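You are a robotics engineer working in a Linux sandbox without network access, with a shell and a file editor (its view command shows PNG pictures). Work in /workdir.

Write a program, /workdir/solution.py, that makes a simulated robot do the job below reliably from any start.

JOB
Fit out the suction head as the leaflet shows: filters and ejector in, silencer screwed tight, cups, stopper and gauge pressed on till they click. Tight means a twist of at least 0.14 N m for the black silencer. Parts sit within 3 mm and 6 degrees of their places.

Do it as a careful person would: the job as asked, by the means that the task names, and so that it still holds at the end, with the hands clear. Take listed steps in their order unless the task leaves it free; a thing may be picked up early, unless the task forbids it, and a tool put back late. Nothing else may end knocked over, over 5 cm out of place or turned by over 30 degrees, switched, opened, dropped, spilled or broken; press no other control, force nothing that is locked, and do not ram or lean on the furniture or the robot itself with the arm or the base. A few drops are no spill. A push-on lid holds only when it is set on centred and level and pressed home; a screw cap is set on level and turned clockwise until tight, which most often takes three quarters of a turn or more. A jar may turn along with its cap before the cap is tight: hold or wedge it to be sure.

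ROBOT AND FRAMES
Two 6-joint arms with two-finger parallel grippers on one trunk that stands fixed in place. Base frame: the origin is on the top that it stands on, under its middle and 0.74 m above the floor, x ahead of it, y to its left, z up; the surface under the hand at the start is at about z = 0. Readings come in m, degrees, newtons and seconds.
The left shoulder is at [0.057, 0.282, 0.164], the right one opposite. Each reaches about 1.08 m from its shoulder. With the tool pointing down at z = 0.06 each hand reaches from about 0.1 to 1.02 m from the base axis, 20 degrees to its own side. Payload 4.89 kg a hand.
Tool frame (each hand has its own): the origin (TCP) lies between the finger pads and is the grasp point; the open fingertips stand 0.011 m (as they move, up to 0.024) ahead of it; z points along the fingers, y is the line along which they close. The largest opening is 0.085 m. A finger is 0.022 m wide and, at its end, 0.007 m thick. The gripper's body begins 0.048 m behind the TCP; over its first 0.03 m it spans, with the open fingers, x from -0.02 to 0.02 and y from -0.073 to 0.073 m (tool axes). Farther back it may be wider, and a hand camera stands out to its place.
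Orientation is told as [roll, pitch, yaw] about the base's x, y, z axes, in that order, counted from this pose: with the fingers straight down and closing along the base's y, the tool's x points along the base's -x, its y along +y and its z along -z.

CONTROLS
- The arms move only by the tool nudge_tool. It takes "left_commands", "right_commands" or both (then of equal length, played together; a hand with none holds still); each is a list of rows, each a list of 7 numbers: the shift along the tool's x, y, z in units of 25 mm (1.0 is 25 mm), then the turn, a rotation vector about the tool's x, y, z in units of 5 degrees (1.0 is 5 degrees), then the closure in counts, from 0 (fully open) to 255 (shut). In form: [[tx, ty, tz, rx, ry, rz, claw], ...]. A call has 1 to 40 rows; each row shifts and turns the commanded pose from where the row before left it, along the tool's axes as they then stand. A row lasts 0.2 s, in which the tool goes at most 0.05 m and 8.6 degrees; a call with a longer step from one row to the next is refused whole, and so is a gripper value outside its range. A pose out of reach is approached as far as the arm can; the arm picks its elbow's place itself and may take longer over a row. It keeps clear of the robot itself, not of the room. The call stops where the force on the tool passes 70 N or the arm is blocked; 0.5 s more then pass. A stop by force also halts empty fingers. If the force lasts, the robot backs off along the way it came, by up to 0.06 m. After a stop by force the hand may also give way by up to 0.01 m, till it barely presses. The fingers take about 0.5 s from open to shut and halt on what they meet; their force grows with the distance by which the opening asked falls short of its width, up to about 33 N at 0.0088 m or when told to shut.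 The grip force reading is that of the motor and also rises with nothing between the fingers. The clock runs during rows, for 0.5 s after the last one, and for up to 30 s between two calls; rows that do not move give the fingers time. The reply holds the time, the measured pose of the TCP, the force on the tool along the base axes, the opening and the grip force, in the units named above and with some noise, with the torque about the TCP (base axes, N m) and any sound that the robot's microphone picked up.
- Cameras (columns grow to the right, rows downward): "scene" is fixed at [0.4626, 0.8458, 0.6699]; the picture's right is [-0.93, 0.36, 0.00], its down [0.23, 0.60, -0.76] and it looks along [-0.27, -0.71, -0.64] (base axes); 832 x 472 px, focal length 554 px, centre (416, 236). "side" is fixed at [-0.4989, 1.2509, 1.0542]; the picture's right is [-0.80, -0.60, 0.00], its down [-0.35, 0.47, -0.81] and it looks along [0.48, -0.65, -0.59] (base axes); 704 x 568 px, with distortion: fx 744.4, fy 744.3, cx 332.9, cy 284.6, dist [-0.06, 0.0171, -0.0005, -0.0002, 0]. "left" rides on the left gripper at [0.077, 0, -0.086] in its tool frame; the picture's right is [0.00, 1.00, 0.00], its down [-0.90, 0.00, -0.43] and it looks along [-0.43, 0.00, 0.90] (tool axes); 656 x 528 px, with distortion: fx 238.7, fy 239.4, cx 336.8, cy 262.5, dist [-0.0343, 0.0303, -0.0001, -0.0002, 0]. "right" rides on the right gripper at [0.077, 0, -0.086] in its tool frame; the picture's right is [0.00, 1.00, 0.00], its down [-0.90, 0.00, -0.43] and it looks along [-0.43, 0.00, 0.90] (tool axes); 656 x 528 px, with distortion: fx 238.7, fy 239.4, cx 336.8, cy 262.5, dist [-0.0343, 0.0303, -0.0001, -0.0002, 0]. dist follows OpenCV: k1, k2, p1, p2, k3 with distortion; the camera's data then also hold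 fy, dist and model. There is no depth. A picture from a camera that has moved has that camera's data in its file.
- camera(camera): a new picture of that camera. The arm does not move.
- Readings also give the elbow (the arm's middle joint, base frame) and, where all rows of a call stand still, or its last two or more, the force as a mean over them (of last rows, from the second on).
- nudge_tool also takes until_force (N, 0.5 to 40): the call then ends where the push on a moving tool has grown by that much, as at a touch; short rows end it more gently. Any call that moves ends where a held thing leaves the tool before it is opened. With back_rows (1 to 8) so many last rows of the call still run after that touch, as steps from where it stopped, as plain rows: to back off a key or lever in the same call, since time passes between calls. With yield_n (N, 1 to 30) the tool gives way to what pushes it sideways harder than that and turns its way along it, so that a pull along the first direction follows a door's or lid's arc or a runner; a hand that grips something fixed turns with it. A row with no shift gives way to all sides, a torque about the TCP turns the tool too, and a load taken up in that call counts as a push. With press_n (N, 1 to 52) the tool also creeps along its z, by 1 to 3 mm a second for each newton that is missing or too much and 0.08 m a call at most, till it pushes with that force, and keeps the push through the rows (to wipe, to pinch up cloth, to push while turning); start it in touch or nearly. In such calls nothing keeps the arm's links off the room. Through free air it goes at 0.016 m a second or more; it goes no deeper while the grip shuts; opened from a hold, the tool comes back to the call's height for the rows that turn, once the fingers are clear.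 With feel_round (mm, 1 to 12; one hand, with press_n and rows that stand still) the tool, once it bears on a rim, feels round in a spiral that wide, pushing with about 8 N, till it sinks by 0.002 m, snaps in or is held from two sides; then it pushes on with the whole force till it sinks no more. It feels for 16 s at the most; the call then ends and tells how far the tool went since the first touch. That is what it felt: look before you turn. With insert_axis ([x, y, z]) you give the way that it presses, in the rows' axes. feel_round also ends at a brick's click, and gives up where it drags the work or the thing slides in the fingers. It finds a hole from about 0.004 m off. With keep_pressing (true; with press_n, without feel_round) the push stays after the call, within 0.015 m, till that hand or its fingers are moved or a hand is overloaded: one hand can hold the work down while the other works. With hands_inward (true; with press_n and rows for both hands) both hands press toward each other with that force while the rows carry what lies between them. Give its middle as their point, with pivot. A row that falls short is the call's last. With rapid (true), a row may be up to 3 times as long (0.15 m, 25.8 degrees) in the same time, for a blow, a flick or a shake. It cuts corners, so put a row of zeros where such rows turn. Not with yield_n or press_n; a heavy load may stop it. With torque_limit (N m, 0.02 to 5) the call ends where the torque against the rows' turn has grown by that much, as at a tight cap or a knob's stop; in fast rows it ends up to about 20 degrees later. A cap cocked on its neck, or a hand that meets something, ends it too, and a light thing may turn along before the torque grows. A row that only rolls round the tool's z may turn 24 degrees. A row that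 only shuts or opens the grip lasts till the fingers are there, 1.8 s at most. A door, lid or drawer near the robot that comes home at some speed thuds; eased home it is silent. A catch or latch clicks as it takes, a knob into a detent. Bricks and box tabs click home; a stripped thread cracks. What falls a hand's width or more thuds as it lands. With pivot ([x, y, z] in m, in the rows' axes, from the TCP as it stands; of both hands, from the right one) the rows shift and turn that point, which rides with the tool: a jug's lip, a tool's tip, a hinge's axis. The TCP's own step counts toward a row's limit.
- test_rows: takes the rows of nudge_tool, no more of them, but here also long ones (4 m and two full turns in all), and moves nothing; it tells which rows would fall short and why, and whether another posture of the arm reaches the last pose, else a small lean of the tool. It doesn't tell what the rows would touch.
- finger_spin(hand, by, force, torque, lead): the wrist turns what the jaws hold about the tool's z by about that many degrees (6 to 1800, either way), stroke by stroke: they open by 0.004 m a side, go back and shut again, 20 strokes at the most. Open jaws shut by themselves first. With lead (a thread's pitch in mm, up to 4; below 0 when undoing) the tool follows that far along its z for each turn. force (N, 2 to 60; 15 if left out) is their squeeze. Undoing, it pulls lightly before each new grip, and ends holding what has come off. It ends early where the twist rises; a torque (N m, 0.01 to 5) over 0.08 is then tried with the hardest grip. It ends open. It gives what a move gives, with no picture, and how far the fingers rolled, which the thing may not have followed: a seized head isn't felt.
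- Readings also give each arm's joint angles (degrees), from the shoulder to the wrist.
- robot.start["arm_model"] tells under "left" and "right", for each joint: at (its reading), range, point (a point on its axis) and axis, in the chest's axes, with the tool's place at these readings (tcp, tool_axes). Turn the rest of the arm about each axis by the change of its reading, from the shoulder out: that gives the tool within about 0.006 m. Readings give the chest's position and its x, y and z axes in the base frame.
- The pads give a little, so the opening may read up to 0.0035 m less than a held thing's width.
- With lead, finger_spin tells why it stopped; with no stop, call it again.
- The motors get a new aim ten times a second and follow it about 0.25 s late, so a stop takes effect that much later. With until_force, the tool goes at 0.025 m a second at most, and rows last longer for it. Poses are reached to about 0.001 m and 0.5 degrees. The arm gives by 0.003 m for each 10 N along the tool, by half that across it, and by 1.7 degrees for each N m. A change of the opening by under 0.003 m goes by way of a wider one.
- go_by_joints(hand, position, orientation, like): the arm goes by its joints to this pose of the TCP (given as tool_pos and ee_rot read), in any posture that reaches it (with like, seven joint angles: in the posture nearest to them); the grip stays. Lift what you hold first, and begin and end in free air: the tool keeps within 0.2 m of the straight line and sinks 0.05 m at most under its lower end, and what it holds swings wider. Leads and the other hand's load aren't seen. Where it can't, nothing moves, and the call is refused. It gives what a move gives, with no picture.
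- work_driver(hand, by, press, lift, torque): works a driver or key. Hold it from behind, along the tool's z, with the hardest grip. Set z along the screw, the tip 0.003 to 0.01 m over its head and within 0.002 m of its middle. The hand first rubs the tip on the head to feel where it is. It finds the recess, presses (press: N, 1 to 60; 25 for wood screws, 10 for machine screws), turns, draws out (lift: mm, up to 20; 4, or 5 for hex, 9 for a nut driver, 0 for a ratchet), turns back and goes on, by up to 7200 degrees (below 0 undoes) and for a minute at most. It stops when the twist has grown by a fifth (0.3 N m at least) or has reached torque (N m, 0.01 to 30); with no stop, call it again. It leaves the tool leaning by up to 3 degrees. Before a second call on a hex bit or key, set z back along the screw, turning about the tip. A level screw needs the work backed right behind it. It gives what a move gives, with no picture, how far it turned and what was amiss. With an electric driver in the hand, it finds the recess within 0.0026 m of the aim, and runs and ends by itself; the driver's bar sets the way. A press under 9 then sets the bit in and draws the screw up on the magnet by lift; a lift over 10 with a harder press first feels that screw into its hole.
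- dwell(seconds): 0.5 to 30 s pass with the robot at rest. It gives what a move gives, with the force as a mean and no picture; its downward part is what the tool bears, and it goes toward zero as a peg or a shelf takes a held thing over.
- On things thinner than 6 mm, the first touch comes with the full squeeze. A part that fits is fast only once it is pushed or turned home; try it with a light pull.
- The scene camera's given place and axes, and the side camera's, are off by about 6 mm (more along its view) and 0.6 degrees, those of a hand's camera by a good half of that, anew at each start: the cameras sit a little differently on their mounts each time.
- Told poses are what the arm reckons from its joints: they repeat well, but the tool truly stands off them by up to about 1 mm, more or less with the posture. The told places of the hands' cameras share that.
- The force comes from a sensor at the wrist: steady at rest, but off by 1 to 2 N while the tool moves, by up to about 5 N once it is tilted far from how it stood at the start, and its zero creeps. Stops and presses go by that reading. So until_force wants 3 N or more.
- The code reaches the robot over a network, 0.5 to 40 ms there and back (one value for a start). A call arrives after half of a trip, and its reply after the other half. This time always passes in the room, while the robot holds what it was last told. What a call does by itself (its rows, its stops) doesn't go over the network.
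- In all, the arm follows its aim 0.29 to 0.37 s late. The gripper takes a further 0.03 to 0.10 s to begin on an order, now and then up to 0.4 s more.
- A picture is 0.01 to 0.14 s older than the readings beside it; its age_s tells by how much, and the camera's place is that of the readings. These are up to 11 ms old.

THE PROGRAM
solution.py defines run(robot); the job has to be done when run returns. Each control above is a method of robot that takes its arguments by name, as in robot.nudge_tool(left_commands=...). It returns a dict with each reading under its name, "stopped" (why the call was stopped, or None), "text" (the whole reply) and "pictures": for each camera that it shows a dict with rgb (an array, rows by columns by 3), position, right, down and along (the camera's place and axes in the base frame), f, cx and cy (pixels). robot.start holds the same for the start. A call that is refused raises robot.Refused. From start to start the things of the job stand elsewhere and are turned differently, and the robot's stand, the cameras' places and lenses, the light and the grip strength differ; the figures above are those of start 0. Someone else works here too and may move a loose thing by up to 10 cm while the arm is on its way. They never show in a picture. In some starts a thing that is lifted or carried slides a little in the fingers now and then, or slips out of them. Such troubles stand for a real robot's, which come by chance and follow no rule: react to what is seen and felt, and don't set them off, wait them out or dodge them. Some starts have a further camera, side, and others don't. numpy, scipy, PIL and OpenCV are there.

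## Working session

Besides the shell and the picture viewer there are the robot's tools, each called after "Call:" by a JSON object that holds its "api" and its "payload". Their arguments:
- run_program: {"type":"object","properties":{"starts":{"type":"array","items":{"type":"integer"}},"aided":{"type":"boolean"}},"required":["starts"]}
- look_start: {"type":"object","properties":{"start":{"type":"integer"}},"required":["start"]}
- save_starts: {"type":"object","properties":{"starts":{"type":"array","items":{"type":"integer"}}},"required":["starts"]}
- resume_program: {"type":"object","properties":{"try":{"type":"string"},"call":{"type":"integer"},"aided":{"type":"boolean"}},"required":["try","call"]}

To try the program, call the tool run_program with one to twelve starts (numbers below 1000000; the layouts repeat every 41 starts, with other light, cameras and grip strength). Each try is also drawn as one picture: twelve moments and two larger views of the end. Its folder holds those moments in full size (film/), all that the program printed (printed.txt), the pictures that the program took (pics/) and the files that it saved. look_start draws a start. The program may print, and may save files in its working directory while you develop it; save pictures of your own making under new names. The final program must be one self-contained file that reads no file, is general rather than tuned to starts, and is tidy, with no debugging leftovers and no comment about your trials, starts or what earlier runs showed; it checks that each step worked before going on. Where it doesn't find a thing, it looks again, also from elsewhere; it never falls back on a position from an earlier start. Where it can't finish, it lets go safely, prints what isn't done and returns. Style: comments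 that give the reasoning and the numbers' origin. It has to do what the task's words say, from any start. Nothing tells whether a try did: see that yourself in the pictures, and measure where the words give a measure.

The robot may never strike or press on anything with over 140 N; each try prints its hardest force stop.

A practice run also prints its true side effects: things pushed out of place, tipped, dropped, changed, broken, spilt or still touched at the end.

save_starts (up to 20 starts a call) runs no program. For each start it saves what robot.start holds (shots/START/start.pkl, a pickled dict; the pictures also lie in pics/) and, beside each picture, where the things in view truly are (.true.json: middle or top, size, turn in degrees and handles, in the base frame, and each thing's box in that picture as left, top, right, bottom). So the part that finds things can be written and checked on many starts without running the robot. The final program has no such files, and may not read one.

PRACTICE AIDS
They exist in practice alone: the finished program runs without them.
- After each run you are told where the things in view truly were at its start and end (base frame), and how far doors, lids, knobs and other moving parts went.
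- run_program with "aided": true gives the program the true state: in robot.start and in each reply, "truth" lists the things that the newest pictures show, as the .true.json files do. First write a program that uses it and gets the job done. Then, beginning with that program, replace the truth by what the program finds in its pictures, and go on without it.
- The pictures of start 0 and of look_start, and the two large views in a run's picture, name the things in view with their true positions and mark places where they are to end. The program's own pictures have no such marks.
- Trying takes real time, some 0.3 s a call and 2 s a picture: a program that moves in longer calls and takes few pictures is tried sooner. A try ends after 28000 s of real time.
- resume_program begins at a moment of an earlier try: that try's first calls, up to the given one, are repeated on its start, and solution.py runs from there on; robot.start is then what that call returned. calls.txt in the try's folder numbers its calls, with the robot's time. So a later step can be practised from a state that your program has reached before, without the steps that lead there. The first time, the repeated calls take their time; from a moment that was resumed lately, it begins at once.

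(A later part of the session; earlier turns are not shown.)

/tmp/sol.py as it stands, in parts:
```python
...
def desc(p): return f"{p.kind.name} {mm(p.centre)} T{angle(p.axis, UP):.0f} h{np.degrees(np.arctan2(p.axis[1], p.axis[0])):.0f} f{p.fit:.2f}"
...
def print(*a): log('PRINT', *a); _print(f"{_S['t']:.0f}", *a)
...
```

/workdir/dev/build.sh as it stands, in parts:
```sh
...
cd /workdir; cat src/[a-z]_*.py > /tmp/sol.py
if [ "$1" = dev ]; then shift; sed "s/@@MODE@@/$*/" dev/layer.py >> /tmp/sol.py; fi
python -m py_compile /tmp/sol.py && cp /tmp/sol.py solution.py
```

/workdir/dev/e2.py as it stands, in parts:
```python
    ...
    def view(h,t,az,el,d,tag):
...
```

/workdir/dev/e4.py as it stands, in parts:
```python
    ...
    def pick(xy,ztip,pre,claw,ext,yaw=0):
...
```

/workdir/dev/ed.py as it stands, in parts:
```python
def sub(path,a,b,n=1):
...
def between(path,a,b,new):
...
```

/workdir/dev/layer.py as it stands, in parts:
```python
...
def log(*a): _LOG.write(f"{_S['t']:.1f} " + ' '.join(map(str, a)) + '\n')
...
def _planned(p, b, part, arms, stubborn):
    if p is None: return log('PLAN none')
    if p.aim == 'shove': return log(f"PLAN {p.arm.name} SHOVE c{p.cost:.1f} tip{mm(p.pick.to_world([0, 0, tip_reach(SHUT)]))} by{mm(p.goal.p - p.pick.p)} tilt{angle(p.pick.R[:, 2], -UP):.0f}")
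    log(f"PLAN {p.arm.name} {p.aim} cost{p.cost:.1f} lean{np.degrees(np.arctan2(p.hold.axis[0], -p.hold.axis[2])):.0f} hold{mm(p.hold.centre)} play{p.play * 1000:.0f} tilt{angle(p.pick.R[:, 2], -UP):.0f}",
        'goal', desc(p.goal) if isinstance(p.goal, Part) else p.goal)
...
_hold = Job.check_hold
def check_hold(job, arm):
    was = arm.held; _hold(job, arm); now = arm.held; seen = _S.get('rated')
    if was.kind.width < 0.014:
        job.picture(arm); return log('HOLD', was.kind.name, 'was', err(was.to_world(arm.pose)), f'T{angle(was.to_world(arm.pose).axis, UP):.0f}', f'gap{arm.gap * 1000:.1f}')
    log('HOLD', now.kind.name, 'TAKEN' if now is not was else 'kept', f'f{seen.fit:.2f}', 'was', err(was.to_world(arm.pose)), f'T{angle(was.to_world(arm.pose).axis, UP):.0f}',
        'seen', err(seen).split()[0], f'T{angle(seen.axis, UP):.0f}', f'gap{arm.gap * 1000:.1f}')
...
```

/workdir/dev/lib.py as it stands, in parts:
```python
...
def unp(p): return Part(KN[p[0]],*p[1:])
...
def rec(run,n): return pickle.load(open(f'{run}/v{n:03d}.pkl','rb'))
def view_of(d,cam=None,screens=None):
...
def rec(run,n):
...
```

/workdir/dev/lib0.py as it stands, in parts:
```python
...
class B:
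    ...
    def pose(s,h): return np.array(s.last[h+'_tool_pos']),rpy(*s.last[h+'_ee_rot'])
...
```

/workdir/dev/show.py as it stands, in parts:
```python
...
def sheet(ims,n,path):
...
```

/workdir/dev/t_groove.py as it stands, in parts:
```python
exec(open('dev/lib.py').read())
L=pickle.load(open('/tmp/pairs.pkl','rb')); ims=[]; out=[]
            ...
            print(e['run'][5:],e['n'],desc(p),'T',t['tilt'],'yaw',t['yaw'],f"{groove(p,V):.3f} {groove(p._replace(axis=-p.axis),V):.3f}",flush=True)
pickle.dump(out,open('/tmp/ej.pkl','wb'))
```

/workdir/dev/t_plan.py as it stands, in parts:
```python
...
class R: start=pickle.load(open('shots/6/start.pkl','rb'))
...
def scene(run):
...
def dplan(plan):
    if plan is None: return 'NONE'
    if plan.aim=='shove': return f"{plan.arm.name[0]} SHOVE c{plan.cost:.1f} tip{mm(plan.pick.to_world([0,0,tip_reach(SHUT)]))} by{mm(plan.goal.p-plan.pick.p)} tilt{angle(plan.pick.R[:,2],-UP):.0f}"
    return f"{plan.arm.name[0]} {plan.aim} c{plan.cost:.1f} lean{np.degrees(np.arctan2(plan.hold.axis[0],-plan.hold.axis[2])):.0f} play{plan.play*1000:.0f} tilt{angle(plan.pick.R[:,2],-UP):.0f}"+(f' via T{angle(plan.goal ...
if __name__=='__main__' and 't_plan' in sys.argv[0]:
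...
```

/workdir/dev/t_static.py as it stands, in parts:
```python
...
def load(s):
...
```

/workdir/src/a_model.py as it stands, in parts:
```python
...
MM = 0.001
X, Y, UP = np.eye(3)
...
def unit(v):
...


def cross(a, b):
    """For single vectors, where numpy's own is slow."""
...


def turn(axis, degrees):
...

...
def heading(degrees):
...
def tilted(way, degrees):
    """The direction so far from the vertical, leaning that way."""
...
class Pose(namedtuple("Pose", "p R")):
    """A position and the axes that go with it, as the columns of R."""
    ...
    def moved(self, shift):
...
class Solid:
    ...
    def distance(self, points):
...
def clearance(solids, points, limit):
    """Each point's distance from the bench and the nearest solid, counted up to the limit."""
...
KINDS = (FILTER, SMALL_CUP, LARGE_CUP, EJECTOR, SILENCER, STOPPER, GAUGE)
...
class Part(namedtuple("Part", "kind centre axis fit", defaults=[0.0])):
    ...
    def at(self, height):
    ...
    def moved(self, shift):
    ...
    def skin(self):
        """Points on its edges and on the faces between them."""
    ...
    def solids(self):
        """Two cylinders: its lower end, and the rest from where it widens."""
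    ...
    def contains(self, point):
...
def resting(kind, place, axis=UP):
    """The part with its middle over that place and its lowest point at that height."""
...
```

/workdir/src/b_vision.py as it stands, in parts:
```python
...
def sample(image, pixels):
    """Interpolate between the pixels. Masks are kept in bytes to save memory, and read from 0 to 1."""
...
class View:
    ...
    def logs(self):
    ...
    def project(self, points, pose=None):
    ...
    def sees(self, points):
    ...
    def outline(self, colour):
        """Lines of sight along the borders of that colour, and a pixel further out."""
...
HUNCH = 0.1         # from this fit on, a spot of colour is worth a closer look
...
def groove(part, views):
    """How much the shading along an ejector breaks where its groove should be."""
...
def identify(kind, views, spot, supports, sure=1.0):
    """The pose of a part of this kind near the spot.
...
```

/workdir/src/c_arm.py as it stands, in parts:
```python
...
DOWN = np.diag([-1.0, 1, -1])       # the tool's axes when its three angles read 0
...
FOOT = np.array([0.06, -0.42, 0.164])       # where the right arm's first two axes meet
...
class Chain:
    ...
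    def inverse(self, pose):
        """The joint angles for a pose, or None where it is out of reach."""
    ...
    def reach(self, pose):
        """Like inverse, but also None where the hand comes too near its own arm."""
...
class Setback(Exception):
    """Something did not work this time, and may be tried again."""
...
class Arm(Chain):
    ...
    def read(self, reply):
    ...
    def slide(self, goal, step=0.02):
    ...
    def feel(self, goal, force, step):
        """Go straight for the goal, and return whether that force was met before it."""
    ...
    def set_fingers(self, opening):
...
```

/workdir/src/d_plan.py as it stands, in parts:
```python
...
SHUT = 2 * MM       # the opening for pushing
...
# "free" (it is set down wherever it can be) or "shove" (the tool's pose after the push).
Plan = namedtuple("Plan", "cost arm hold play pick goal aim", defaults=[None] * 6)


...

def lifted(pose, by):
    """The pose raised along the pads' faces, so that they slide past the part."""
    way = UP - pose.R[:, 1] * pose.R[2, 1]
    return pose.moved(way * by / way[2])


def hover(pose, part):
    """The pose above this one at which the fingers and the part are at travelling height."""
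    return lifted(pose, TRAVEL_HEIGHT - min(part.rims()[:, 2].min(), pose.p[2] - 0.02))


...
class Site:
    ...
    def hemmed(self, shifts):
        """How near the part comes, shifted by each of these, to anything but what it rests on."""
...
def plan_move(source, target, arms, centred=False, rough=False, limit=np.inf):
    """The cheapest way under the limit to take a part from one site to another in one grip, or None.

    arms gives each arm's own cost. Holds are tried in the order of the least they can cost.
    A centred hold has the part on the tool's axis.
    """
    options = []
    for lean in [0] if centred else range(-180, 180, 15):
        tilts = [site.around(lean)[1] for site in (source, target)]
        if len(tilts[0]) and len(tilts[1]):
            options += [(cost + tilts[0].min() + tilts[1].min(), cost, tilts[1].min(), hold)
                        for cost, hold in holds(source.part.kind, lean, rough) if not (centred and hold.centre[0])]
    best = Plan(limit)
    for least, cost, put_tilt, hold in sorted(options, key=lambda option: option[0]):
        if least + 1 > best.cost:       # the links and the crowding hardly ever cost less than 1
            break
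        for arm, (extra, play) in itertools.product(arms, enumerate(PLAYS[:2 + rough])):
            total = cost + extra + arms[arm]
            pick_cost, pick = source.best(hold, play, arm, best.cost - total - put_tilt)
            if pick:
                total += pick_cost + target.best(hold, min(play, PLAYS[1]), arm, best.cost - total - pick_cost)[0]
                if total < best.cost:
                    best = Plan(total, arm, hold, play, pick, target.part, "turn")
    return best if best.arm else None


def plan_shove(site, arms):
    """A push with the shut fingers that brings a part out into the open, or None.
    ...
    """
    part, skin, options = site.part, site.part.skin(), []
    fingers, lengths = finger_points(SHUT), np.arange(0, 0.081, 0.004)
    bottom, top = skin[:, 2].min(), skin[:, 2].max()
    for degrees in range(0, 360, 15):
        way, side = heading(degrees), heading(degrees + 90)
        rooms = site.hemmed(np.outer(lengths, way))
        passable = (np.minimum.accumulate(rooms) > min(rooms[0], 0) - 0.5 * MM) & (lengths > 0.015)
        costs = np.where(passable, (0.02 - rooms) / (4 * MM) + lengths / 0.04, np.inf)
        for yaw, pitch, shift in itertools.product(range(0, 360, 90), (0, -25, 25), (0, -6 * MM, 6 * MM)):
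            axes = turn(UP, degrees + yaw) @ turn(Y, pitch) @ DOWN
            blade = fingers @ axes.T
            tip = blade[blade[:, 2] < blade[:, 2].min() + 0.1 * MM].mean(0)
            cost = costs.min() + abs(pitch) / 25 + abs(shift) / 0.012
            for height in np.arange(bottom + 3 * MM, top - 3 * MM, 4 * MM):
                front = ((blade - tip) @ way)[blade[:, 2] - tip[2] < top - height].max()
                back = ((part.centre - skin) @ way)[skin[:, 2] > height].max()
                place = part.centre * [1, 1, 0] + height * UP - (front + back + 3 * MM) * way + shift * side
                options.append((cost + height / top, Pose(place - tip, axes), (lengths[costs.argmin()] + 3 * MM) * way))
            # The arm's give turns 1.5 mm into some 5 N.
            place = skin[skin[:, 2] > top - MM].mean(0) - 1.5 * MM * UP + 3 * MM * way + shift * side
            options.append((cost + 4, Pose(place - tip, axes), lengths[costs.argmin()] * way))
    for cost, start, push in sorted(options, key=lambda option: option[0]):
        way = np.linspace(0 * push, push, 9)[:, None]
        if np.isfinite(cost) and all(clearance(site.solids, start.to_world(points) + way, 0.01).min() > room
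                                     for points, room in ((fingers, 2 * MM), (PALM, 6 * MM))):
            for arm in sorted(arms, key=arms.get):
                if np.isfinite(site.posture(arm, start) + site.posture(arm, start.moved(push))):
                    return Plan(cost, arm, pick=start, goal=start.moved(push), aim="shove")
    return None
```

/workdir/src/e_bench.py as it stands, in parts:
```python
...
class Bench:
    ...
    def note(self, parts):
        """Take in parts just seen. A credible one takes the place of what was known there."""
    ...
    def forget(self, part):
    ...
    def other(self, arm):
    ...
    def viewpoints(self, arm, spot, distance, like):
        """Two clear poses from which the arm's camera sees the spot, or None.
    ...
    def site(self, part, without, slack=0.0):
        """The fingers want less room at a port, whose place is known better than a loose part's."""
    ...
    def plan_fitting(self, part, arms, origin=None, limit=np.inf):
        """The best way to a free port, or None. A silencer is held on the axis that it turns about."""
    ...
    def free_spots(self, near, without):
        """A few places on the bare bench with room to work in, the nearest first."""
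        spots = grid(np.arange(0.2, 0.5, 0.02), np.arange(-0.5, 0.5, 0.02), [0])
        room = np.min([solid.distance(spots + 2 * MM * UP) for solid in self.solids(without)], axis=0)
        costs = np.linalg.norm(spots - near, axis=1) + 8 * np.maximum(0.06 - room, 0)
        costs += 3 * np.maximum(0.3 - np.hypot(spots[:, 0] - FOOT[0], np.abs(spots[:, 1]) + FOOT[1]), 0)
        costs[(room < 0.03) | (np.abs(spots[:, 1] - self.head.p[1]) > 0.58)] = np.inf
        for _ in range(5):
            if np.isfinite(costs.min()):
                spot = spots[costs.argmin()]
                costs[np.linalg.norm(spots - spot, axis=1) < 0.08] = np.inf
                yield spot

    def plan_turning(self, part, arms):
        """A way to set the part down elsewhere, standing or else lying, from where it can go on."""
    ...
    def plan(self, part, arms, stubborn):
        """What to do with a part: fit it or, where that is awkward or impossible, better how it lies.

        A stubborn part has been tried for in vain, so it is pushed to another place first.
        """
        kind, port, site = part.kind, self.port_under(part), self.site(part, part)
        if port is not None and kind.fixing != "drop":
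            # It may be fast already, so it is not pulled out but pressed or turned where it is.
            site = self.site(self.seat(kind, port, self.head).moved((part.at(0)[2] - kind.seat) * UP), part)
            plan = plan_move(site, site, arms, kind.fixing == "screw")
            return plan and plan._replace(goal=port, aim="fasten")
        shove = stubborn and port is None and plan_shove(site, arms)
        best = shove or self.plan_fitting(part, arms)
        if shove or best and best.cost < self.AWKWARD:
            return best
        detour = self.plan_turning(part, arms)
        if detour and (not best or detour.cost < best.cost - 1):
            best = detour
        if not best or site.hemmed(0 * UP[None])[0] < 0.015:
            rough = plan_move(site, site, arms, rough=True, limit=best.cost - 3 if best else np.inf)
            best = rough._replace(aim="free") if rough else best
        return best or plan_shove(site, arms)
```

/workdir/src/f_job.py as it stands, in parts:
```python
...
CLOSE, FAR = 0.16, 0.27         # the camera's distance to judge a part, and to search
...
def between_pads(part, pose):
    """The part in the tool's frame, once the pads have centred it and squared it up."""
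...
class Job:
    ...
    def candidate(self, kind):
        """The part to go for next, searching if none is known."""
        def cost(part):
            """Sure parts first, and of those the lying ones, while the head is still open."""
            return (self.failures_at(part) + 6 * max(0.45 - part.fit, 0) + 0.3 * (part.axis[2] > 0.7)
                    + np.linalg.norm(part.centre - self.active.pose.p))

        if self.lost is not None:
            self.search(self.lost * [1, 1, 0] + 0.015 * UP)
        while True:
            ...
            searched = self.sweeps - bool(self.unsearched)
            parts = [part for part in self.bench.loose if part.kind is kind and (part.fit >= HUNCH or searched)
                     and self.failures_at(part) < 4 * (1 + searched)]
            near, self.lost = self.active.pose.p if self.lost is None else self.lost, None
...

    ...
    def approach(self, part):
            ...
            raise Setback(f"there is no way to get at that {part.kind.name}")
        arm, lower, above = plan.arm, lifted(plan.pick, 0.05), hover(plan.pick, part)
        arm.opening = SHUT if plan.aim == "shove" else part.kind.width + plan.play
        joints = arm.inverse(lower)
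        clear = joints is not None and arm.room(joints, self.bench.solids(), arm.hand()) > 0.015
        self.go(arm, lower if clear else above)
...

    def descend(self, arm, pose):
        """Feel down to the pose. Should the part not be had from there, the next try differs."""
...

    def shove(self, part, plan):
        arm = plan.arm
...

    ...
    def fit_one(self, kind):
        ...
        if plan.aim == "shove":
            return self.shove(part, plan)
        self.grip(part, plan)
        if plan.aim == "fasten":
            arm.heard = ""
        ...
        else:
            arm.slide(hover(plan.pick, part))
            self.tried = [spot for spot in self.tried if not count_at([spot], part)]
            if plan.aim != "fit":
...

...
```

View /tmp/a.png

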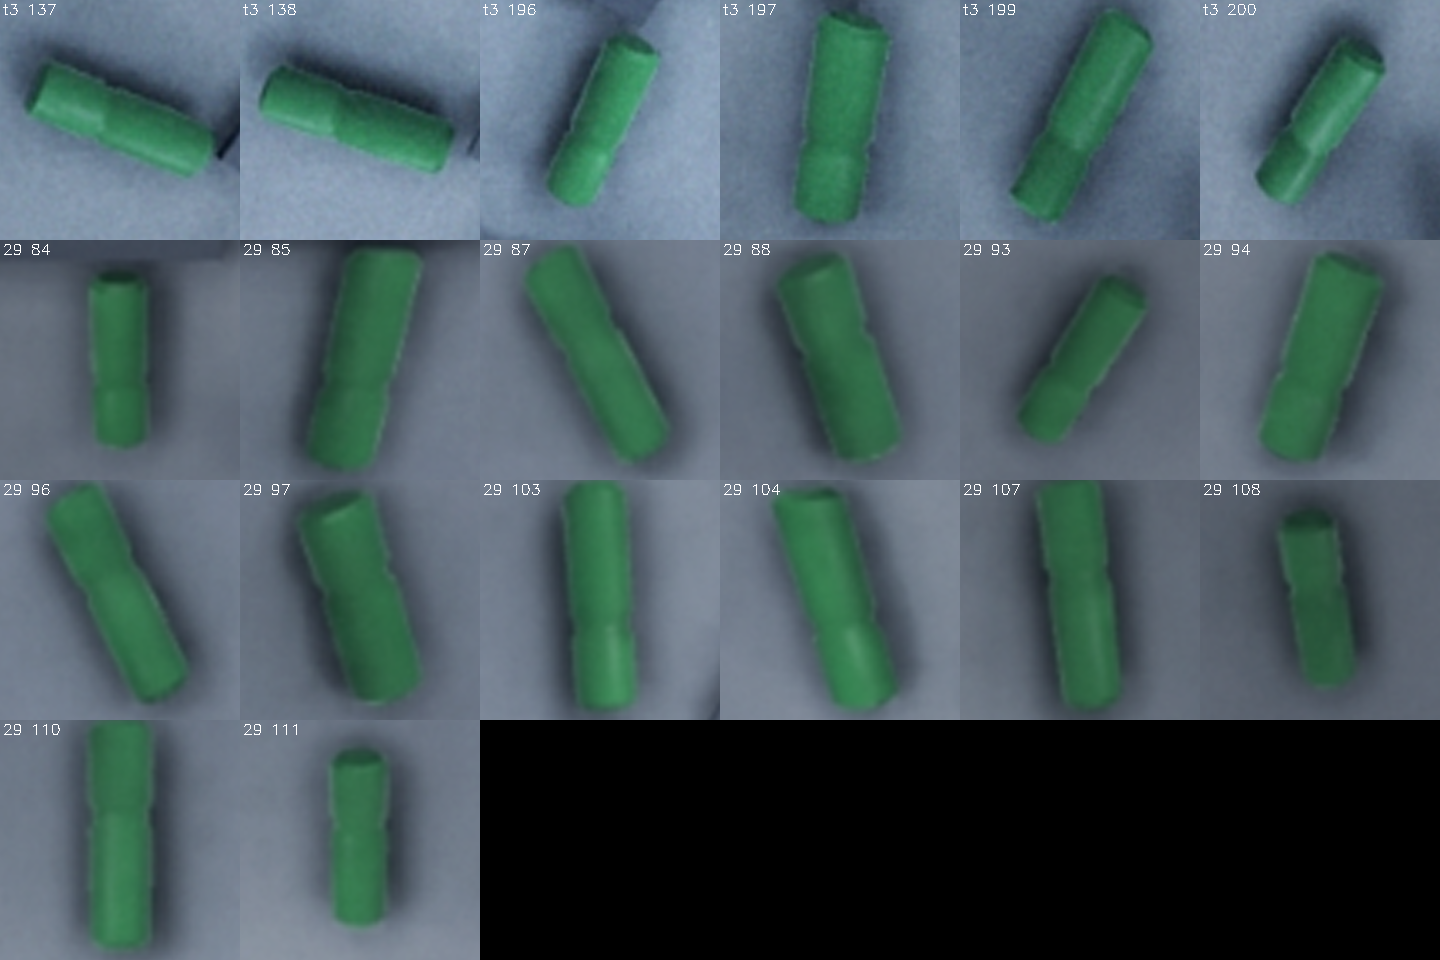

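```bash
cd /workdir; export OMP_NUM_THREADS=1; cat > /tmp/d.py <<'E'
exec(open('dev/lib.py').read())
out=pickle.load(open('/tmp/ej.pkl','rb'))
def profile(part,view):
    rays=view.outline('green')[0].astype(float); normal=np.cross(rays,part.axis); s=np.linalg.norm(normal,axis=1); normal/=s[:,None]
    off=view.pose.p-part.at(0)
    aside=normal@off
    height=(np.cross(normal,rays)@off)/s   # where the line passes the axis
    return aside,height
import matplotlib; matplotlib.use('Agg'); import matplotlib.pyplot as plt
fig,ax=plt.subplots(6,5,figsize=(16,11)); ax=ax.ravel()
sel=[o for o in out if o[3]['tilt']!=0]+[o for o in out if o[3]['tilt']==0 and o[2][1][2]<0.04][:12]+[o for o in out if o[2][1][2]>0.04][:6]
for a,(run,n,p,t) in zip(ax,sel):
    p=unp(p)
    for k in (0,1):
        v=view_of(rec(run,n+k)); s,h=profile(p,v); m=(abs(abs(s)-0.0053)<0.002)&(h>-0.003)&(h<0.04)
        for sg in (1,-1):
            q=m&(s*sg>0); o=np.argsort(h[q]); a.plot(h[q][o]*1000,abs(s[q][o])*1000-np.median(abs(s[q]))*1000,'.-',ms=2,lw=0.6)
    a.set_ylim(-1,0.6); a.set_xlim(0,36); a.set_title(f"{run[-2:]} {n} T{t['tilt']} z{p.centre[2]*1000:.0f}",fontsize=8)
plt.tight_layout(); plt.savefig('/tmp/a.png',dpi=90)
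E
python3 /tmp/d.py
```

```text
Traceback (most recent call last):
  File "/tmp/d.py", line 9, in <module>
    import matplotlib; matplotlib.use('Agg'); import matplotlib.pyplot as plt
    ^^^^^^^^^^^^^^^^^
ModuleNotFoundError: No module named 'matplotlib'
```

```bash
cd /workdir; export OMP_NUM_THREADS=1; cat > /tmp/d.py <<'E'
exec(open('dev/lib.py').read())
out=pickle.load(open('/tmp/ej.pkl','rb'))
def profile(part,view):
    rays=view.outline('green')[0].astype(float); normal=np.cross(rays,part.axis); s=np.linalg.norm(normal,axis=1); normal/=s[:,None]
    off=view.pose.p-part.at(0)
    aside=normal@off
    height=(np.cross(normal,rays)@off)/s   # where the line passes the axis
    return aside,height
sel=[o for o in out if o[3]['tilt']!=0]+[o for o in out if o[3]['tilt']==0 and o[2][1][2]<0.04][:12]+[o for o in out if o[2][1][2]>0.04][:6]
ims=[]
for (run,n,p,t) in sel:
    p=unp(p); im=np.full((160,290,3),255,np.uint8); im[:,0]=0; im[0]=0
    for h in (14,22): im[:,h*8]=200
    for k in (0,1):
        v=view_of(rec(run,n+k)); s,h=profile(p,v); m=(abs(abs(s)-0.0053)<0.002)&(h>-0.003)&(h<0.04)
        for sg in (1,-1):
            q=m&(s*sg>0); o=np.argsort(h[q])
            if q.sum()>2:
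                P=np.c_[h[q][o]*8000,60-(abs(s[q][o])-np.median(abs(s[q])))*100000]
                cv2.polylines(im,[P.astype(np.int32)],False,[(255,0,0),(0,150,0),(0,0,255),(0,0,0)][2*k+(sg>0)],1,cv2.LINE_AA)
    cv2.putText(im,f"{run[-2:]} {n} T{t['tilt']} z{p.centre[2]*1000:.0f}",(2,150),0,0.5,(0,0,0),1); ims.append(im)
sheet(ims,5,'/tmp/a.png')
E
python3 /tmp/d.py
```

```text
(no output)
```

View /tmp/a.png

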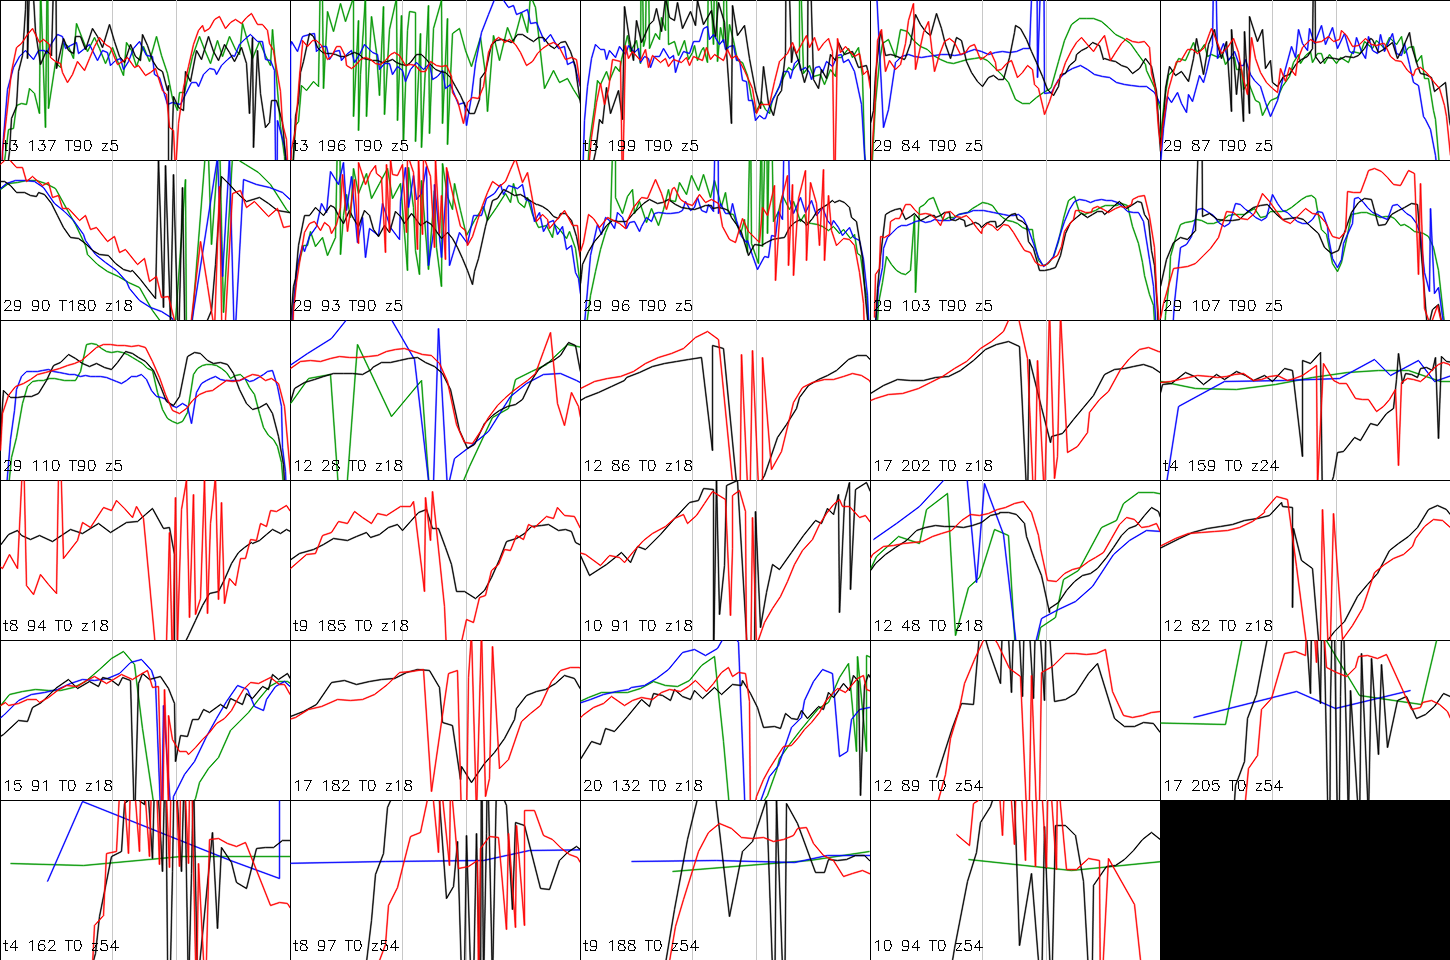

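```bash
cd /workdir; export OMP_NUM_THREADS=1; cat > /tmp/e.py <<'E'
exec(open('dev/ed.py').read())
between(B,'def groove(part, views):','def identify(','''def groove(part, views):
    """How much an ejector's shading breaks, and its outline draws in, where its groove should be."""
    heights, total = np.arange(18.5, 25.6, 0.5) * MM, 0
    for view in views:
        eye = view.pose.p - part.at(heights.mean())
        facing = unit(np.cross(part.axis, np.cross(eye, part.axis)))
        lines = np.array([[part.at(h) + part.kind.width / 2 * turn(part.axis, aside) @ facing for h in heights]
                          for aside in range(-45, 46, 15)])
        shade = sample(view.logs().mean(2), view.project(lines)).mean(0)
        total += view.sees(lines).min() * np.std(shade - np.linspace(shade[0], shade[-1], len(shade)))
        # The outline tells only from the side. Its 0.5 mm notch then counts like a clear shading.
        rays, sine = view.outline(part.kind.colour)[0], facing @ unit(eye)
        normals = unit(np.cross(rays, part.axis))
        radii, along = normals @ eye, np.abs(np.cross(normals, rays) @ eye) / sine
        for side in (-1, 1) if sine > 0.7 else ():
            dents = part.kind.width / 2 - side * radii
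            notch, flanks = (dents[(np.abs(dents) < 1.5 * MM) & (along > a * MM) & (along < b * MM)]
                             for a, b in ((0, 1.1), (2.5, 5)))
            if len(notch) and len(flanks):
                total += 0.04 * np.clip((np.median(notch) - np.median(flanks)) / MM, 0, 0.5)
    return total


''')
E
cat dev/ed.py; python3 /tmp/e.py; cat > /tmp/d.py <<'E'
exec(open('dev/lib.py').read())
for run,n,p,t in pickle.load(open('/tmp/ej.pkl','rb')):
    p=unp(p)
    if p.centre[2]>0.045: continue
    V=[view_of(rec(run,n+k)) for k in (0,1)]
    print(run[-4:],n,t['tilt'],f"{groove(p,V):.3f} {groove(p._replace(axis=-p.axis),V):.3f}",end=' | ')
E
python3 /tmp/d.py
```

```text
def sub(path,a,b,n=1):
    s=open(path).read(); assert s.count(a)>=1,(path,a[:70]); open(path,'w').write(s.replace(a,b,n))
def between(path,a,b,new):
    s=open(path).read(); i=s.index(a); j=s.index(b,i+1) if b else len(s); open(path,'w').write(s[:i]+new+s[j:])
A,B,C,D,E,F=['/workdir/src/'+x+'.py' for x in 'a_model b_vision c_arm d_plan e_bench f_job'.split()]
rt12 28 0 0.023 0.011 | rt12 86 0 0.015 0.002 | rt17 202 0 0.009 0.003 | art4 159 0 0.040 0.007 | art8 94 0 0.023 0.003 | art9 185 0 0.015 0.002 | rt10 91 0 0.028 0.006 | rt12 48 0 0.022 0.010 | rt12 82 0 0.015 0.001 | rt15 91 0 0.055 0.006 | rt17 182 0 0.008 0.002 | rt20 132 0 0.059 0.010 | rt26 82 0 0.036 0.002 | art3 137 90 0.142 0.018 | art3 196 90 0.098 0.009 | art3 199 90 0.164 0.018 | art3 202 0 0.021 0.006 | rt11 37 0 0.077 0.012 | rt13 70 0 0.034 0.005 | rt13 86 0 0.028 0.001 | rt16 86 0 0.009 0.003 | rt18 103 0 0.025 0.008 | rt29 84 90 0.074 0.025 | rt29 87 90 0.020 0.065 | rt29 90 180 0.064 0.004 | rt29 93 90 0.077 0.003 | rt29 96 90 0.069 0.007 | rt29 99 0 0.056 0.005 | rt29 103 90 0.105 0.011 | rt29 107 90 0.091 0.010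 | rt29 110 90 0.078 0.013 | rt29 113 0 0.059 0.004 | art7 98 0 0.030 0.001 | 
```

```bash
cd /workdir; export OMP_NUM_THREADS=1; ls shots | tr '\n' ' '; cat dev/t_all.py; cat dev/t_rand.py; cat > /tmp/d.py <<'E'
import json,glob,numpy as np
L=[]
for d in glob.glob('shots/*'):
    T={}
    for f in glob.glob(d+'/pics/*.true.json'):
        j=json.load(open(f)); j=j['things'] if isinstance(j,dict) and 'things' in j else j
        for t in j:
            c=t.get('centre') or t.get('middle')
            if c: T[t['name'],tuple(c)]=t
    for (n,c),t in T.items():
        L.append((round(np.hypot(c[0]-.06,abs(c[1])-.42)*1000),d[6:],n,c,t.get('tilt')))
for l in sorted(L)[:14]: print(l)
E
python3 /tmp/d.py
```

```text
0 1 10 11 12 13 14 15 16 17 18 19 2 20 21 22 23 24 25 26 27 28 29 3 30 4 5 6 7 8 9 "plans for the true parts of layouts 0-30, with the head placed by its brass port in the scene picture"
exec(open('dev/t_plan.py').read())
import json
def head_of(n):
    st=pickle.load(open(f'shots/{n}/start.pkl','rb')); pic=st['pictures']['scene']
    v=View(pic,Camera(),Pose(np.array([5.,0,5]),np.eye(3)),0.085,[]); v.open[:]=255
    cands=grid([0.185,0.235,0.285],[-0.054,-0.004,0.046,0.096,0.146],[0])
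    def sc(c):
        px=v.project(c+PORTS[2,:3]-[0,0,0.005]); return blur(v.paint('brass').astype(np.float32),8)[int(px[1]),int(px[0])]
    s=[sc(c) for c in cands]; return cands[np.argmax(s)],max(s)
for n in map(int,sys.argv[1:]):
    T={}
    for f in glob.glob(f'shots/{n}/pics/*.true.json'):
        for t in json.load(open(f))['things']: T[t['name'],tuple(t['centre'])]=t
    c,s=head_of(n); j=Job(R); b=j.bench; b.head=on_bench(*c[:2],0); b.screens=wall_solids(b.head); b.supports=head_solids(b.head)
    b.loose=[Part(NAME[t['name']],np.array(t['centre']),UP,1.0) for t in T.values() if t['name'] in NAME and t['tilt']<3]; o=[]
    for kind,ports in STEPS:
        for p in [p for p in b.loose if p.kind is kind]:
            plan=b.plan(p,dict.fromkeys(j.arms,0),False); view=any(b.viewpoints(a,p.centre,CLOSE,DOWN) for a in j.arms)
            if plan is None or plan.cost>7 or plan.aim!='fit' or not view: o.append(f"{kind.name[:5]} {np.round(p.centre[:2]*1000).astype(int)} "+('' if view else 'NOVIEW ')+dplan(plan))
            b.forget(p); b.fitted[kind,plan.goal if plan and plan.aim=='fit' else b.open_ports(kind)[0]]=None
            b.fitted={k:b.seat(*k,b.head) for k in b.fitted}
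    print(n,mm(c[:2]),round(s),len(T),'; '.join(o),flush=True)
"plans for parts put at random close to things"
exec(open('dev/t_plan.py').read())
import collections
rng=np.random.default_rng(int(sys.argv[1])); N=int(sys.argv[2]); cnt=collections.Counter(); worst=0
for run in sys.argv[3:]:
    j,b=scene(run); base=b.loose; n=0
    while n<N:
        kind=KINDS[rng.integers(7)]; tilt=rng.choice([0,0,180]+list(kind.rests[2:])); axis=tilted(heading(rng.uniform(0,360)),tilt) if 0<tilt<180 else UP*(1 if tilt==0 else -1)
        xy=b.head.p[:2]+[rng.uniform(-0.2,0.3),rng.uniform(-0.47,0.47)]
        if xy[0]<0.08: continue
        b.loose=base; z=0
        for s in b.supports:
            if not s.is_round and s.distance(np.r_[xy,s.bounds[1,2]-MM])<0: z=max(z,s.bounds[1,2])
        p=resting(kind,np.r_[xy,z],axis)._replace(fit=1.0)
        if clearance(b.solids(),p.skin()+0.5*MM*UP,0.01).min()<0.3*MM: continue
        h=b.site(p,None).hemmed(0*UP[None])[0]
        if h>0.012: continue
        n+=1; b.loose=base+[p]; t0=time.time(); plan=b.plan(p,dict.fromkeys(j.arms,0),False); dt=time.time()-t0; worst=max(worst,dt)
        view=any(b.viewpoints(a,p.centre,CLOSE,DOWN) for a in j.arms)
        cnt[plan.aim if plan else 'NONE']+=1
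        if not plan or not view or dt>8 or (plan.aim=='shove' and plan.cost>5): print(run[9:],desc(p),'local',mm(b.head.to_local(p.centre)),f'h{h*1000:.0f} {dt:.0f}s','' if view else 'NOVIEW',dplan(plan),flush=True)
print(cnt,worst)
(120, '20', 'white filter', (0.158, -0.49, 0.012), 0)
(122, '4', 'small suction cup', (0.172, 0.372, 0.017), 0)
(124, '10', 'white filter', (0.181, -0.395, 0.012), 0)
(126, '2', 'large suction cup', (0.126, 0.313, 0.017), 0)
(126, '26', 'black silencer', (0.171, -0.361, 0.019), 0)
(129, '11', 'green ejector cartridge', (0.177, -0.365, 0.018), 0)
(134, '24', 'white filter', (0.087, -0.289, 0.012), 0)
(134, '29', 'large suction cup', (0.187, 0.464, 0.017), 0)
(136, '19', 'large suction cup', (0.196, 0.43, 0.017), 0)
(140, '23', 'large suction cup', (0.187, 0.36, 0.017), 0)
(140, '3', 'white filter', (0.138, -0.304, 0.012), 0)
(140, '6', 'large suction cup', (0.139, 0.305, 0.017), 0)
(141, '22', 'large suction cup', (0.158, 0.319, 0.017), 0)
(146, '25', 'large suction cup', (0.184, 0.498, 0.017), 0)
```

```bash
cd /workdir; export OMP_NUM_THREADS=1; cat > dev/t_foot.py <<'E'
"plans for parts put at random near the arms' feet"
exec(open('dev/t_plan.py').read())
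import collections
rng=np.random.default_rng(int(sys.argv[1])); N=int(sys.argv[2]); cnt=collections.Counter(); worst=0
for run in sys.argv[3:]:
    j,b=scene(run); n=0
    while n<N:
        kind=KINDS[rng.integers(7)]; tilt=rng.choice([0]+list(kind.rests[2:])*2); axis=tilted(heading(rng.uniform(0,360)),tilt) if 0<tilt<180 else UP*(1 if tilt==0 else -1)
        r=rng.uniform(0.09,0.15); a=rng.uniform(-100,100); side=rng.choice([-1,1]); xy=((FOOT+r*heading(a))*[1,side,0])[:2]
        b.loose=[]; p=resting(kind,np.r_[xy,0],axis)._replace(fit=1.0)
        if clearance(b.solids(),p.skin()+0.5*MM*UP,0.01).min()<0.3*MM or abs(xy[1]-b.head.p[1])>0.63: continue
        n+=1; b.loose=[p]; t0=time.time(); plan=b.plan(p,dict.fromkeys(j.arms,0),False); dt=time.time()-t0; worst=max(worst,dt)
        view=any(b.viewpoints(a,p.centre,CLOSE,DOWN) for a in j.arms)
        cnt[plan.aim if plan else 'NONE']+=1
        if not plan or not view or plan.aim=='shove': print(f'r{r*1000:.0f} a{a:.0f}',desc(p),f'{dt:.0f}s','' if view else 'NOVIEW',dplan(plan),flush=True)
print(cnt,worst)
E
(python3 dev/t_foot.py 0 20 runs/017_start14 > /tmp/o1.txt & python3 dev/t_foot.py 1 20 runs/017_start18 > /tmp/o2.txt; wait); cat /tmp/o1.txt /tmp/o2.txt
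```

```text
r92 a-97 stopper (49.2,511.8,7.6) T69 h97 f1.00 1s  NONE
r92 a-75 filter (83.5,508.6,5.8) T80 h152 f1.00 1s  NONE
r113 a99 silencer (41.5,-308.5,14.1) T92 h-138 f1.00 7s  NONE
r102 a-82 small cup (74.4,520.9,12.3) T86 h146 f1.00 2s  NONE
r122 a57 stopper (126.0,317.7,7.6) T69 h179 f1.00 6s  NONE
r106 a8 small cup (165.0,-405.6,12.3) T86 h-28 f1.00 3s  NONE
r94 a68 small cup (94.8,-332.7,12.3) T86 h-26 f1.00 1s  NONE
Counter({'NONE': 7, 'turn': 7, 'free': 3, 'fit': 3}) 6.50417947769165
r99 a90 ejector (60.5,321.4,5.3) T90 h-18 f1.00 2s  NONE
r106 a50 large cup (127.9,338.9,16.4) T87 h73 f1.00 3s  NONE
r141 a19 ejector (193.8,375.0,5.3) T90 h-129 f1.00 3s  l SHOVE c2.2 tip(216.1,369.0,7.6) by(-19.0,0.0,0.0) tilt25
r121 a2 stopper (180.5,-415.4,7.6) T69 h-58 f1.00 6s  NONE
r143 a-6 filter (201.9,-434.0,5.8) T80 h-50 f1.00 2s  r SHOVE c1.6 tip(224.7,-447.1,7.6) by(-16.5,9.5,0.0) tilt25
r94 a65 stopper (99.5,335.0,7.8) T90 h-61 f1.00 2s  NONE
Counter({'fit': 8, 'NONE': 4, 'turn': 4, 'free': 2, 'shove': 2}) 5.652681589126587
```

```bash
cd /workdir; export OMP_NUM_THREADS=1; cat > /tmp/e.py <<'E'
exec(open('dev/ed.py').read())
sub(D,'''Plan = namedtuple("Plan", "cost arm hold play pick goal aim", defaults=[None] * 6)
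''','''Plan = namedtuple("Plan", "cost arm part hold play pick goal aim", defaults=[None] * 7)
''')
between(D,'def lifted(pose, by):','def hover(','''def from_foot(points):
    """How far each point is from the first axis of the nearer arm."""
    return np.hypot(points[..., 0] - FOOT[0], np.abs(points[..., 1]) + FOOT[1])


def lifted(pose, by):
    """The pose raised along the pads' faces, so that they slide past the part.

    Next to an arm's foot its shoulder is in the way, so there the tool backs off along its axis.
    """
    way = UP - pose.R[:, 1] * pose.R[2, 1] if from_foot(pose.p) > 0.15 else pose.R[:, 2]
    return pose.moved(way * by / way[2])


''')
sub(D,'best = Plan(total, arm, hold, play, pick, target.part, "turn")','best = Plan(total, arm, source.part, hold, play, pick, target.part, "turn")')
sub(D,'return Plan(cost, arm, pick=start,','return Plan(cost, arm, part, pick=start,')
sub(D,'''        costs = np.where(passable, (0.02 - rooms) / (4 * MM) + lengths / 0.04, np.inf)
        for yaw, pitch, shift in itertools.product(range(0, 360, 90), (0, -25, 25), (0, -6 * MM, 6 * MM)):
''','''        cramped = np.maximum(0.16 - from_foot(part.centre + np.outer(lengths, way)), 0) / 0.01
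        costs = np.where(passable, (0.02 - rooms) / (4 * MM) + cramped + lengths / 0.04, np.inf)
        for yaw, pitch, shift in itertools.product(range(0, 360, 90), (0, -25, 25, -45, 45), (0, -6 * MM, 6 * MM)):
''')
sub(E,'np.maximum(0.3 - np.hypot(spots[:, 0] - FOOT[0], np.abs(spots[:, 1]) + FOOT[1]), 0)','np.maximum(0.3 - from_foot(spots), 0)')
sub(E,'return plan and plan._replace(goal=port, aim="fasten")','return plan and plan._replace(part=part, goal=port, aim="fasten")')
between(E,'        shove = stubborn and port is None','','''        shove = stubborn and port is None and plan_shove(site, arms)
        if shove and shove.cost < 6:        # else it would end up no better placed
            return shove
        best = self.plan_fitting(part, arms)
        if best and best.cost < self.AWKWARD:
            return best
        detour = self.plan_turning(part, arms)
        if detour and (not best or detour.cost < best.cost - 1):
            best = detour
        if not best or site.hemmed(0 * UP[None])[0] < 0.015:
            # A part that is in the way, or else this one, is carried out into the open.
            for mover in self.neighbours(part) + [part]:
                there = self.site(mover, mover)
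                rough = plan_move(there, there, arms, rough=True, limit=best.cost - 3 if best else np.inf)
                best = rough._replace(aim="free") if rough else best
        return best or plan_shove(site, arms)

    def neighbours(self, part):
        """The loose parts that leave the fingers no room beside this one."""
        return [other for other in self.loose if other.fit > 0.4 and not part.contains(other.centre)
                and min(solid.distance(part.skin()).min() for solid in other.solids()) < 0.02]
''')
sub(F,'''        arm, lower, above = plan.arm, lifted(plan.pick, 0.05), hover(plan.pick, part)
        arm.opening = SHUT if plan.aim == "shove" else part.kind.width + plan.play
        joints = arm.inverse(lower)
''','''        arm, lower, above = plan.arm, lifted(plan.pick, 0.05), hover(plan.pick, plan.part)
        arm.opening = SHUT if plan.aim == "shove" else plan.part.kind.width + plan.play
        joints = arm.reach(lower)
''')
between(F,'    def shove(self, part, plan):','    def check_hold(','''    def shove(self, plan):
        arm, part = plan.arm, plan.part
        self.descend(arm, plan.pick)
        arm.feel(plan.goal, 10, 0.003)
        self.bench.forget(part)
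        self.bench.note([part.moved(arm.pose.p - plan.pick.p)._replace(fit=0.5)])
        arm.slide(hover(arm.pose, part))

    def grip(self, plan):
        arm, kind = plan.arm, plan.part.kind
        if self.descend(arm, plan.pick):
            arm.slide(lifted(arm.pose, 3 * MM))
        arm.set_fingers(0)
        if abs(arm.gap - kind.width) > 0.2 * kind.width + 2 * MM:
            raise Setback(f"the fingers did not close on the {kind.name}")
        arm.held = between_pads(plan.part, arm.pose)
        arm.refused.pop()
        self.bench.forget(plan.part)

''')
sub(F,'''            return self.shove(part, plan)
        self.grip(part, plan)
''','''            return self.shove(plan)
        self.grip(plan)
''')
sub(F,'arm.slide(hover(plan.pick, part))\n            self.tried','arm.slide(hover(plan.pick, plan.part))\n            self.tried')
sub(F,'(part.fit >= HUNCH or searched)','part.fit >= HUNCH * 0.3 ** searched')
sub('dev/layer.py','''log(f"PLAN {p.arm.name} {p.aim} cost''','''log(f"PLAN {p.arm.name} {p.aim}{'' if p.part is part else ' OTHER ' + desc(p.part)} cost''')
sub('dev/t_plan.py','''{plan.aim} c{''','''{plan.aim} {plan.part.kind.name[:5]} c{''')
E
python3 /tmp/e.py; (python3 dev/t_foot.py 0 20 runs/017_start14 > /tmp/o1.txt & python3 dev/t_foot.py 1 20 runs/017_start18 > /tmp/o2.txt; wait); cat /tmp/o1.txt /tmp/o2.txt
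grep -h "grip<" runs/01[367]_*/log.txt | grep set_fingers | grep -o "gap[0-9.]*" | sed 's/gap//' | sort -n | uniq -c | awk '{printf "%s:%s ",$2,$1}'
```

```text
r92 a-75 filter (83.5,508.6,5.8) T80 h152 f1.00 1s  l SHOVE c7.5 tip(73.2,508.8,19.5) by(17.6,65.7,0.0) tilt45
r102 a-82 small cup (74.4,520.9,12.3) T86 h146 f1.00 1s  l SHOVE c5.1 tip(85.6,507.2,30.8) by(-55.9,55.9,0.0) tilt45
r122 a57 stopper (126.0,317.7,7.6) T69 h179 f1.00 2s  l SHOVE c3.1 tip(126.0,352.4,10.8) by(0.0,-47.0,0.0) tilt45
r106 a8 small cup (165.0,-405.6,12.3) T86 h-28 f1.00 2s  r SHOVE c4.4 tip(139.8,-377.6,10.8) by(41.5,-71.9,0.0) tilt45
r94 a68 small cup (94.8,-332.7,12.3) T86 h-26 f1.00 2s  r SHOVE c7.4 tip(60.0,-325.2,10.8) by(80.2,-21.5,0.0) tilt45
Counter({'turn': 8, 'shove': 5, 'fit': 4, 'free': 3}) 1.7266769409179688
r99 a90 ejector (60.5,321.4,5.3) T90 h-18 f1.00 1s  l SHOVE c7.4 tip(25.2,329.1,10.8) by(83.0,0.0,0.0) tilt45
r141 a19 ejector (193.8,375.0,5.3) T90 h-129 f1.00 2s  l SHOVE c2.6 tip(162.4,375.0,10.8) by(23.0,0.0,0.0) tilt45
r121 a2 stopper (180.5,-415.4,7.6) T69 h-58 f1.00 2s  r SHOVE c3.2 tip(150.4,-415.4,14.8) by(43.0,0.0,0.0) tilt45
r143 a-6 filter (201.9,-434.0,5.8) T80 h-50 f1.00 2s  r SHOVE c2.5 tip(172.5,-434.0,10.8) by(23.0,0.0,0.0) tilt45
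Counter({'fit': 11, 'shove': 4, 'turn': 3, 'free': 2}) 1.6953480243682861
0.0:9 10.7:5 10.8:17 10.9:6 11.9:17 12.0:20 12.1:1 12.2:2 12.3:24 12.4:43 12.5:31 15.6:6 15.7:8 15.9:7 16.0:2 16.1:3 24.8:1 26.0:5 26.1:1 26.2:2 26.3:3 26.4:18 26.5:6 28.0:4 28.3:2 28.4:2 28.5:3 28.7:4 28.8:6 28.9:3 33.1:1 33.6:2 33.9:14 34.0:11 34.1:3 34.3:13 34.4:13 34.5:7 34.6:2 34.8:2 34.9:1 39.5:2 39.6:4 39.7:5 39.8:1 40.0:3 
```

```bash
cd /workdir; export OMP_NUM_THREADS=1; cat > /tmp/e.py <<'E'
exec(open('dev/ed.py').read())
sub(D,'''            cost = costs.min() + abs(pitch) / 25 + abs(shift) / 0.012
''','''            cost = costs.min() + abs(pitch) / 25 + abs(shift) / 0.012
            wedging = 10 * max(-axes[:, 2] @ way, 0)        # fingers that lean over the part may jam it
''')
sub(D,'''options.append((cost + height / top, Pose(place - tip, axes), (lengths[costs.argmin()] + 3 * MM) * way))''',
'''options.append((cost + wedging + height / top, Pose(place - tip, axes), push + 3 * MM * way))''')
sub(D,'''Pose(place - tip, axes), lengths[costs.argmin()] * way))''','''Pose(place - tip, axes), push))''')
sub(D,'''        for yaw, pitch, shift in''','''        push = lengths[costs.argmin()] * way
        for yaw, pitch, shift in''')
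sub(F,'0.2 * kind.width + 2 * MM','0.15 * kind.width + 1.5 * MM')
E
python3 /tmp/e.py; (python3 dev/t_foot.py 0 40 runs/017_start14 > /tmp/o1.txt & python3 dev/t_foot.py 1 40 runs/017_start18 > /tmp/o2.txt; wait); cat /tmp/o1.txt /tmp/o2.txt; grep -A3 SHOVE runs/017_start11/log.txt | cut -c1-220 | head
```

```text
r92 a-75 filter (83.5,508.6,5.8) T80 h152 f1.00 1s  l SHOVE c7.5 tip(73.2,508.8,19.5) by(17.6,65.7,0.0) tilt45
r102 a-82 small cup (74.4,520.9,12.3) T86 h146 f1.00 1s  l SHOVE c5.1 tip(85.6,507.2,30.8) by(-55.9,55.9,0.0) tilt45
r122 a57 stopper (126.0,317.7,7.6) T69 h179 f1.00 1s  l SHOVE c3.2 tip(97.4,333.4,10.8) by(49.3,-13.2,0.0) tilt45
r106 a8 small cup (165.0,-405.6,12.3) T86 h-28 f1.00 1s  r SHOVE c4.4 tip(139.8,-377.6,10.8) by(41.5,-71.9,0.0) tilt45
r94 a68 small cup (94.8,-332.7,12.3) T86 h-26 f1.00 1s  r SHOVE c7.4 tip(60.0,-325.2,10.8) by(80.2,-21.5,0.0) tilt45
r123 a62 filter (118.0,311.2,5.8) T80 h-149 f1.00 1s  l SHOVE c3.5 tip(87.9,319.0,10.8) by(63.0,0.0,0.0) tilt45
r101 a93 stopper (55.4,319.1,7.8) T90 h-4 f1.00 1s  l SHOVE c7.3 tip(63.4,323.3,21.7) by(-0.0,-60.0,0.0) tilt45
Counter({'turn': 15, 'fit': 11, 'shove': 7, 'free': 7}) 1.4462885856628418
r99 a90 ejector (60.5,321.4,5.3) T90 h-18 f1.00 1s  l SHOVE c7.4 tip(25.2,329.1,10.8) by(83.0,0.0,0.0) tilt45
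r141 a19 ejector (193.8,375.0,5.3) T90 h-129 f1.00 1s  l SHOVE c2.7 tip(158.6,373.6,10.8) by(26.1,7.0,0.0) tilt45
r121 a2 stopper (180.5,-415.4,7.6) T69 h-58 f1.00 1s  r SHOVE c3.3 tip(153.8,-399.7,10.8) by(38.9,-38.9,0.0) tilt45
r143 a-6 filter (201.9,-434.0,5.8) T80 h-50 f1.00 1s  r SHOVE c2.6 tip(175.5,-418.5,10.8) by(19.1,-19.1,0.0) tilt45
r123 a-61 filter (119.9,-527.0,6.1) T90 h123 f1.00 1s  r SHOVE c3.2 tip(120.0,-496.8,10.8) by(-13.2,-49.3,0.0) tilt45
r120 a57 ejector (125.5,319.0,5.3) T90 h48 f1.00 1s  l SHOVE c3.4 tip(99.5,334.1,10.8) by(49.3,-13.2,0.0) tilt45
Counter({'fit': 21, 'turn': 8, 'shove': 6, 'free': 5}) 1.4434266090393066
134.7 PLAN right SHOVE c5.6 tip(358.3,-168.3,3.2) by(19.0,0.0,0.0) tilt0
149.8   #104 travel<go<approach<persist r n3  (358.3,-168.0,77.3) [-0.4, 0.1, -0.3] F [-0.1, -0.1, 0.4] gap2.4   
152.7   #105 feel<descend<shove<fit_one r n11 {'until_force': 5} (358.3,-167.9,27.2) [0.1, 0.2, 0.2] F [-0.2, -0.2, 0.2] gap2.4   
155.0   #106 feel<shove<fit_one<do_steps r n8 {'until_force': 10} (377.0,-169.1,28.0) [0.0, -0.3, 0.1] F [-0.8, -0.2, 0.3] gap2.4   
```

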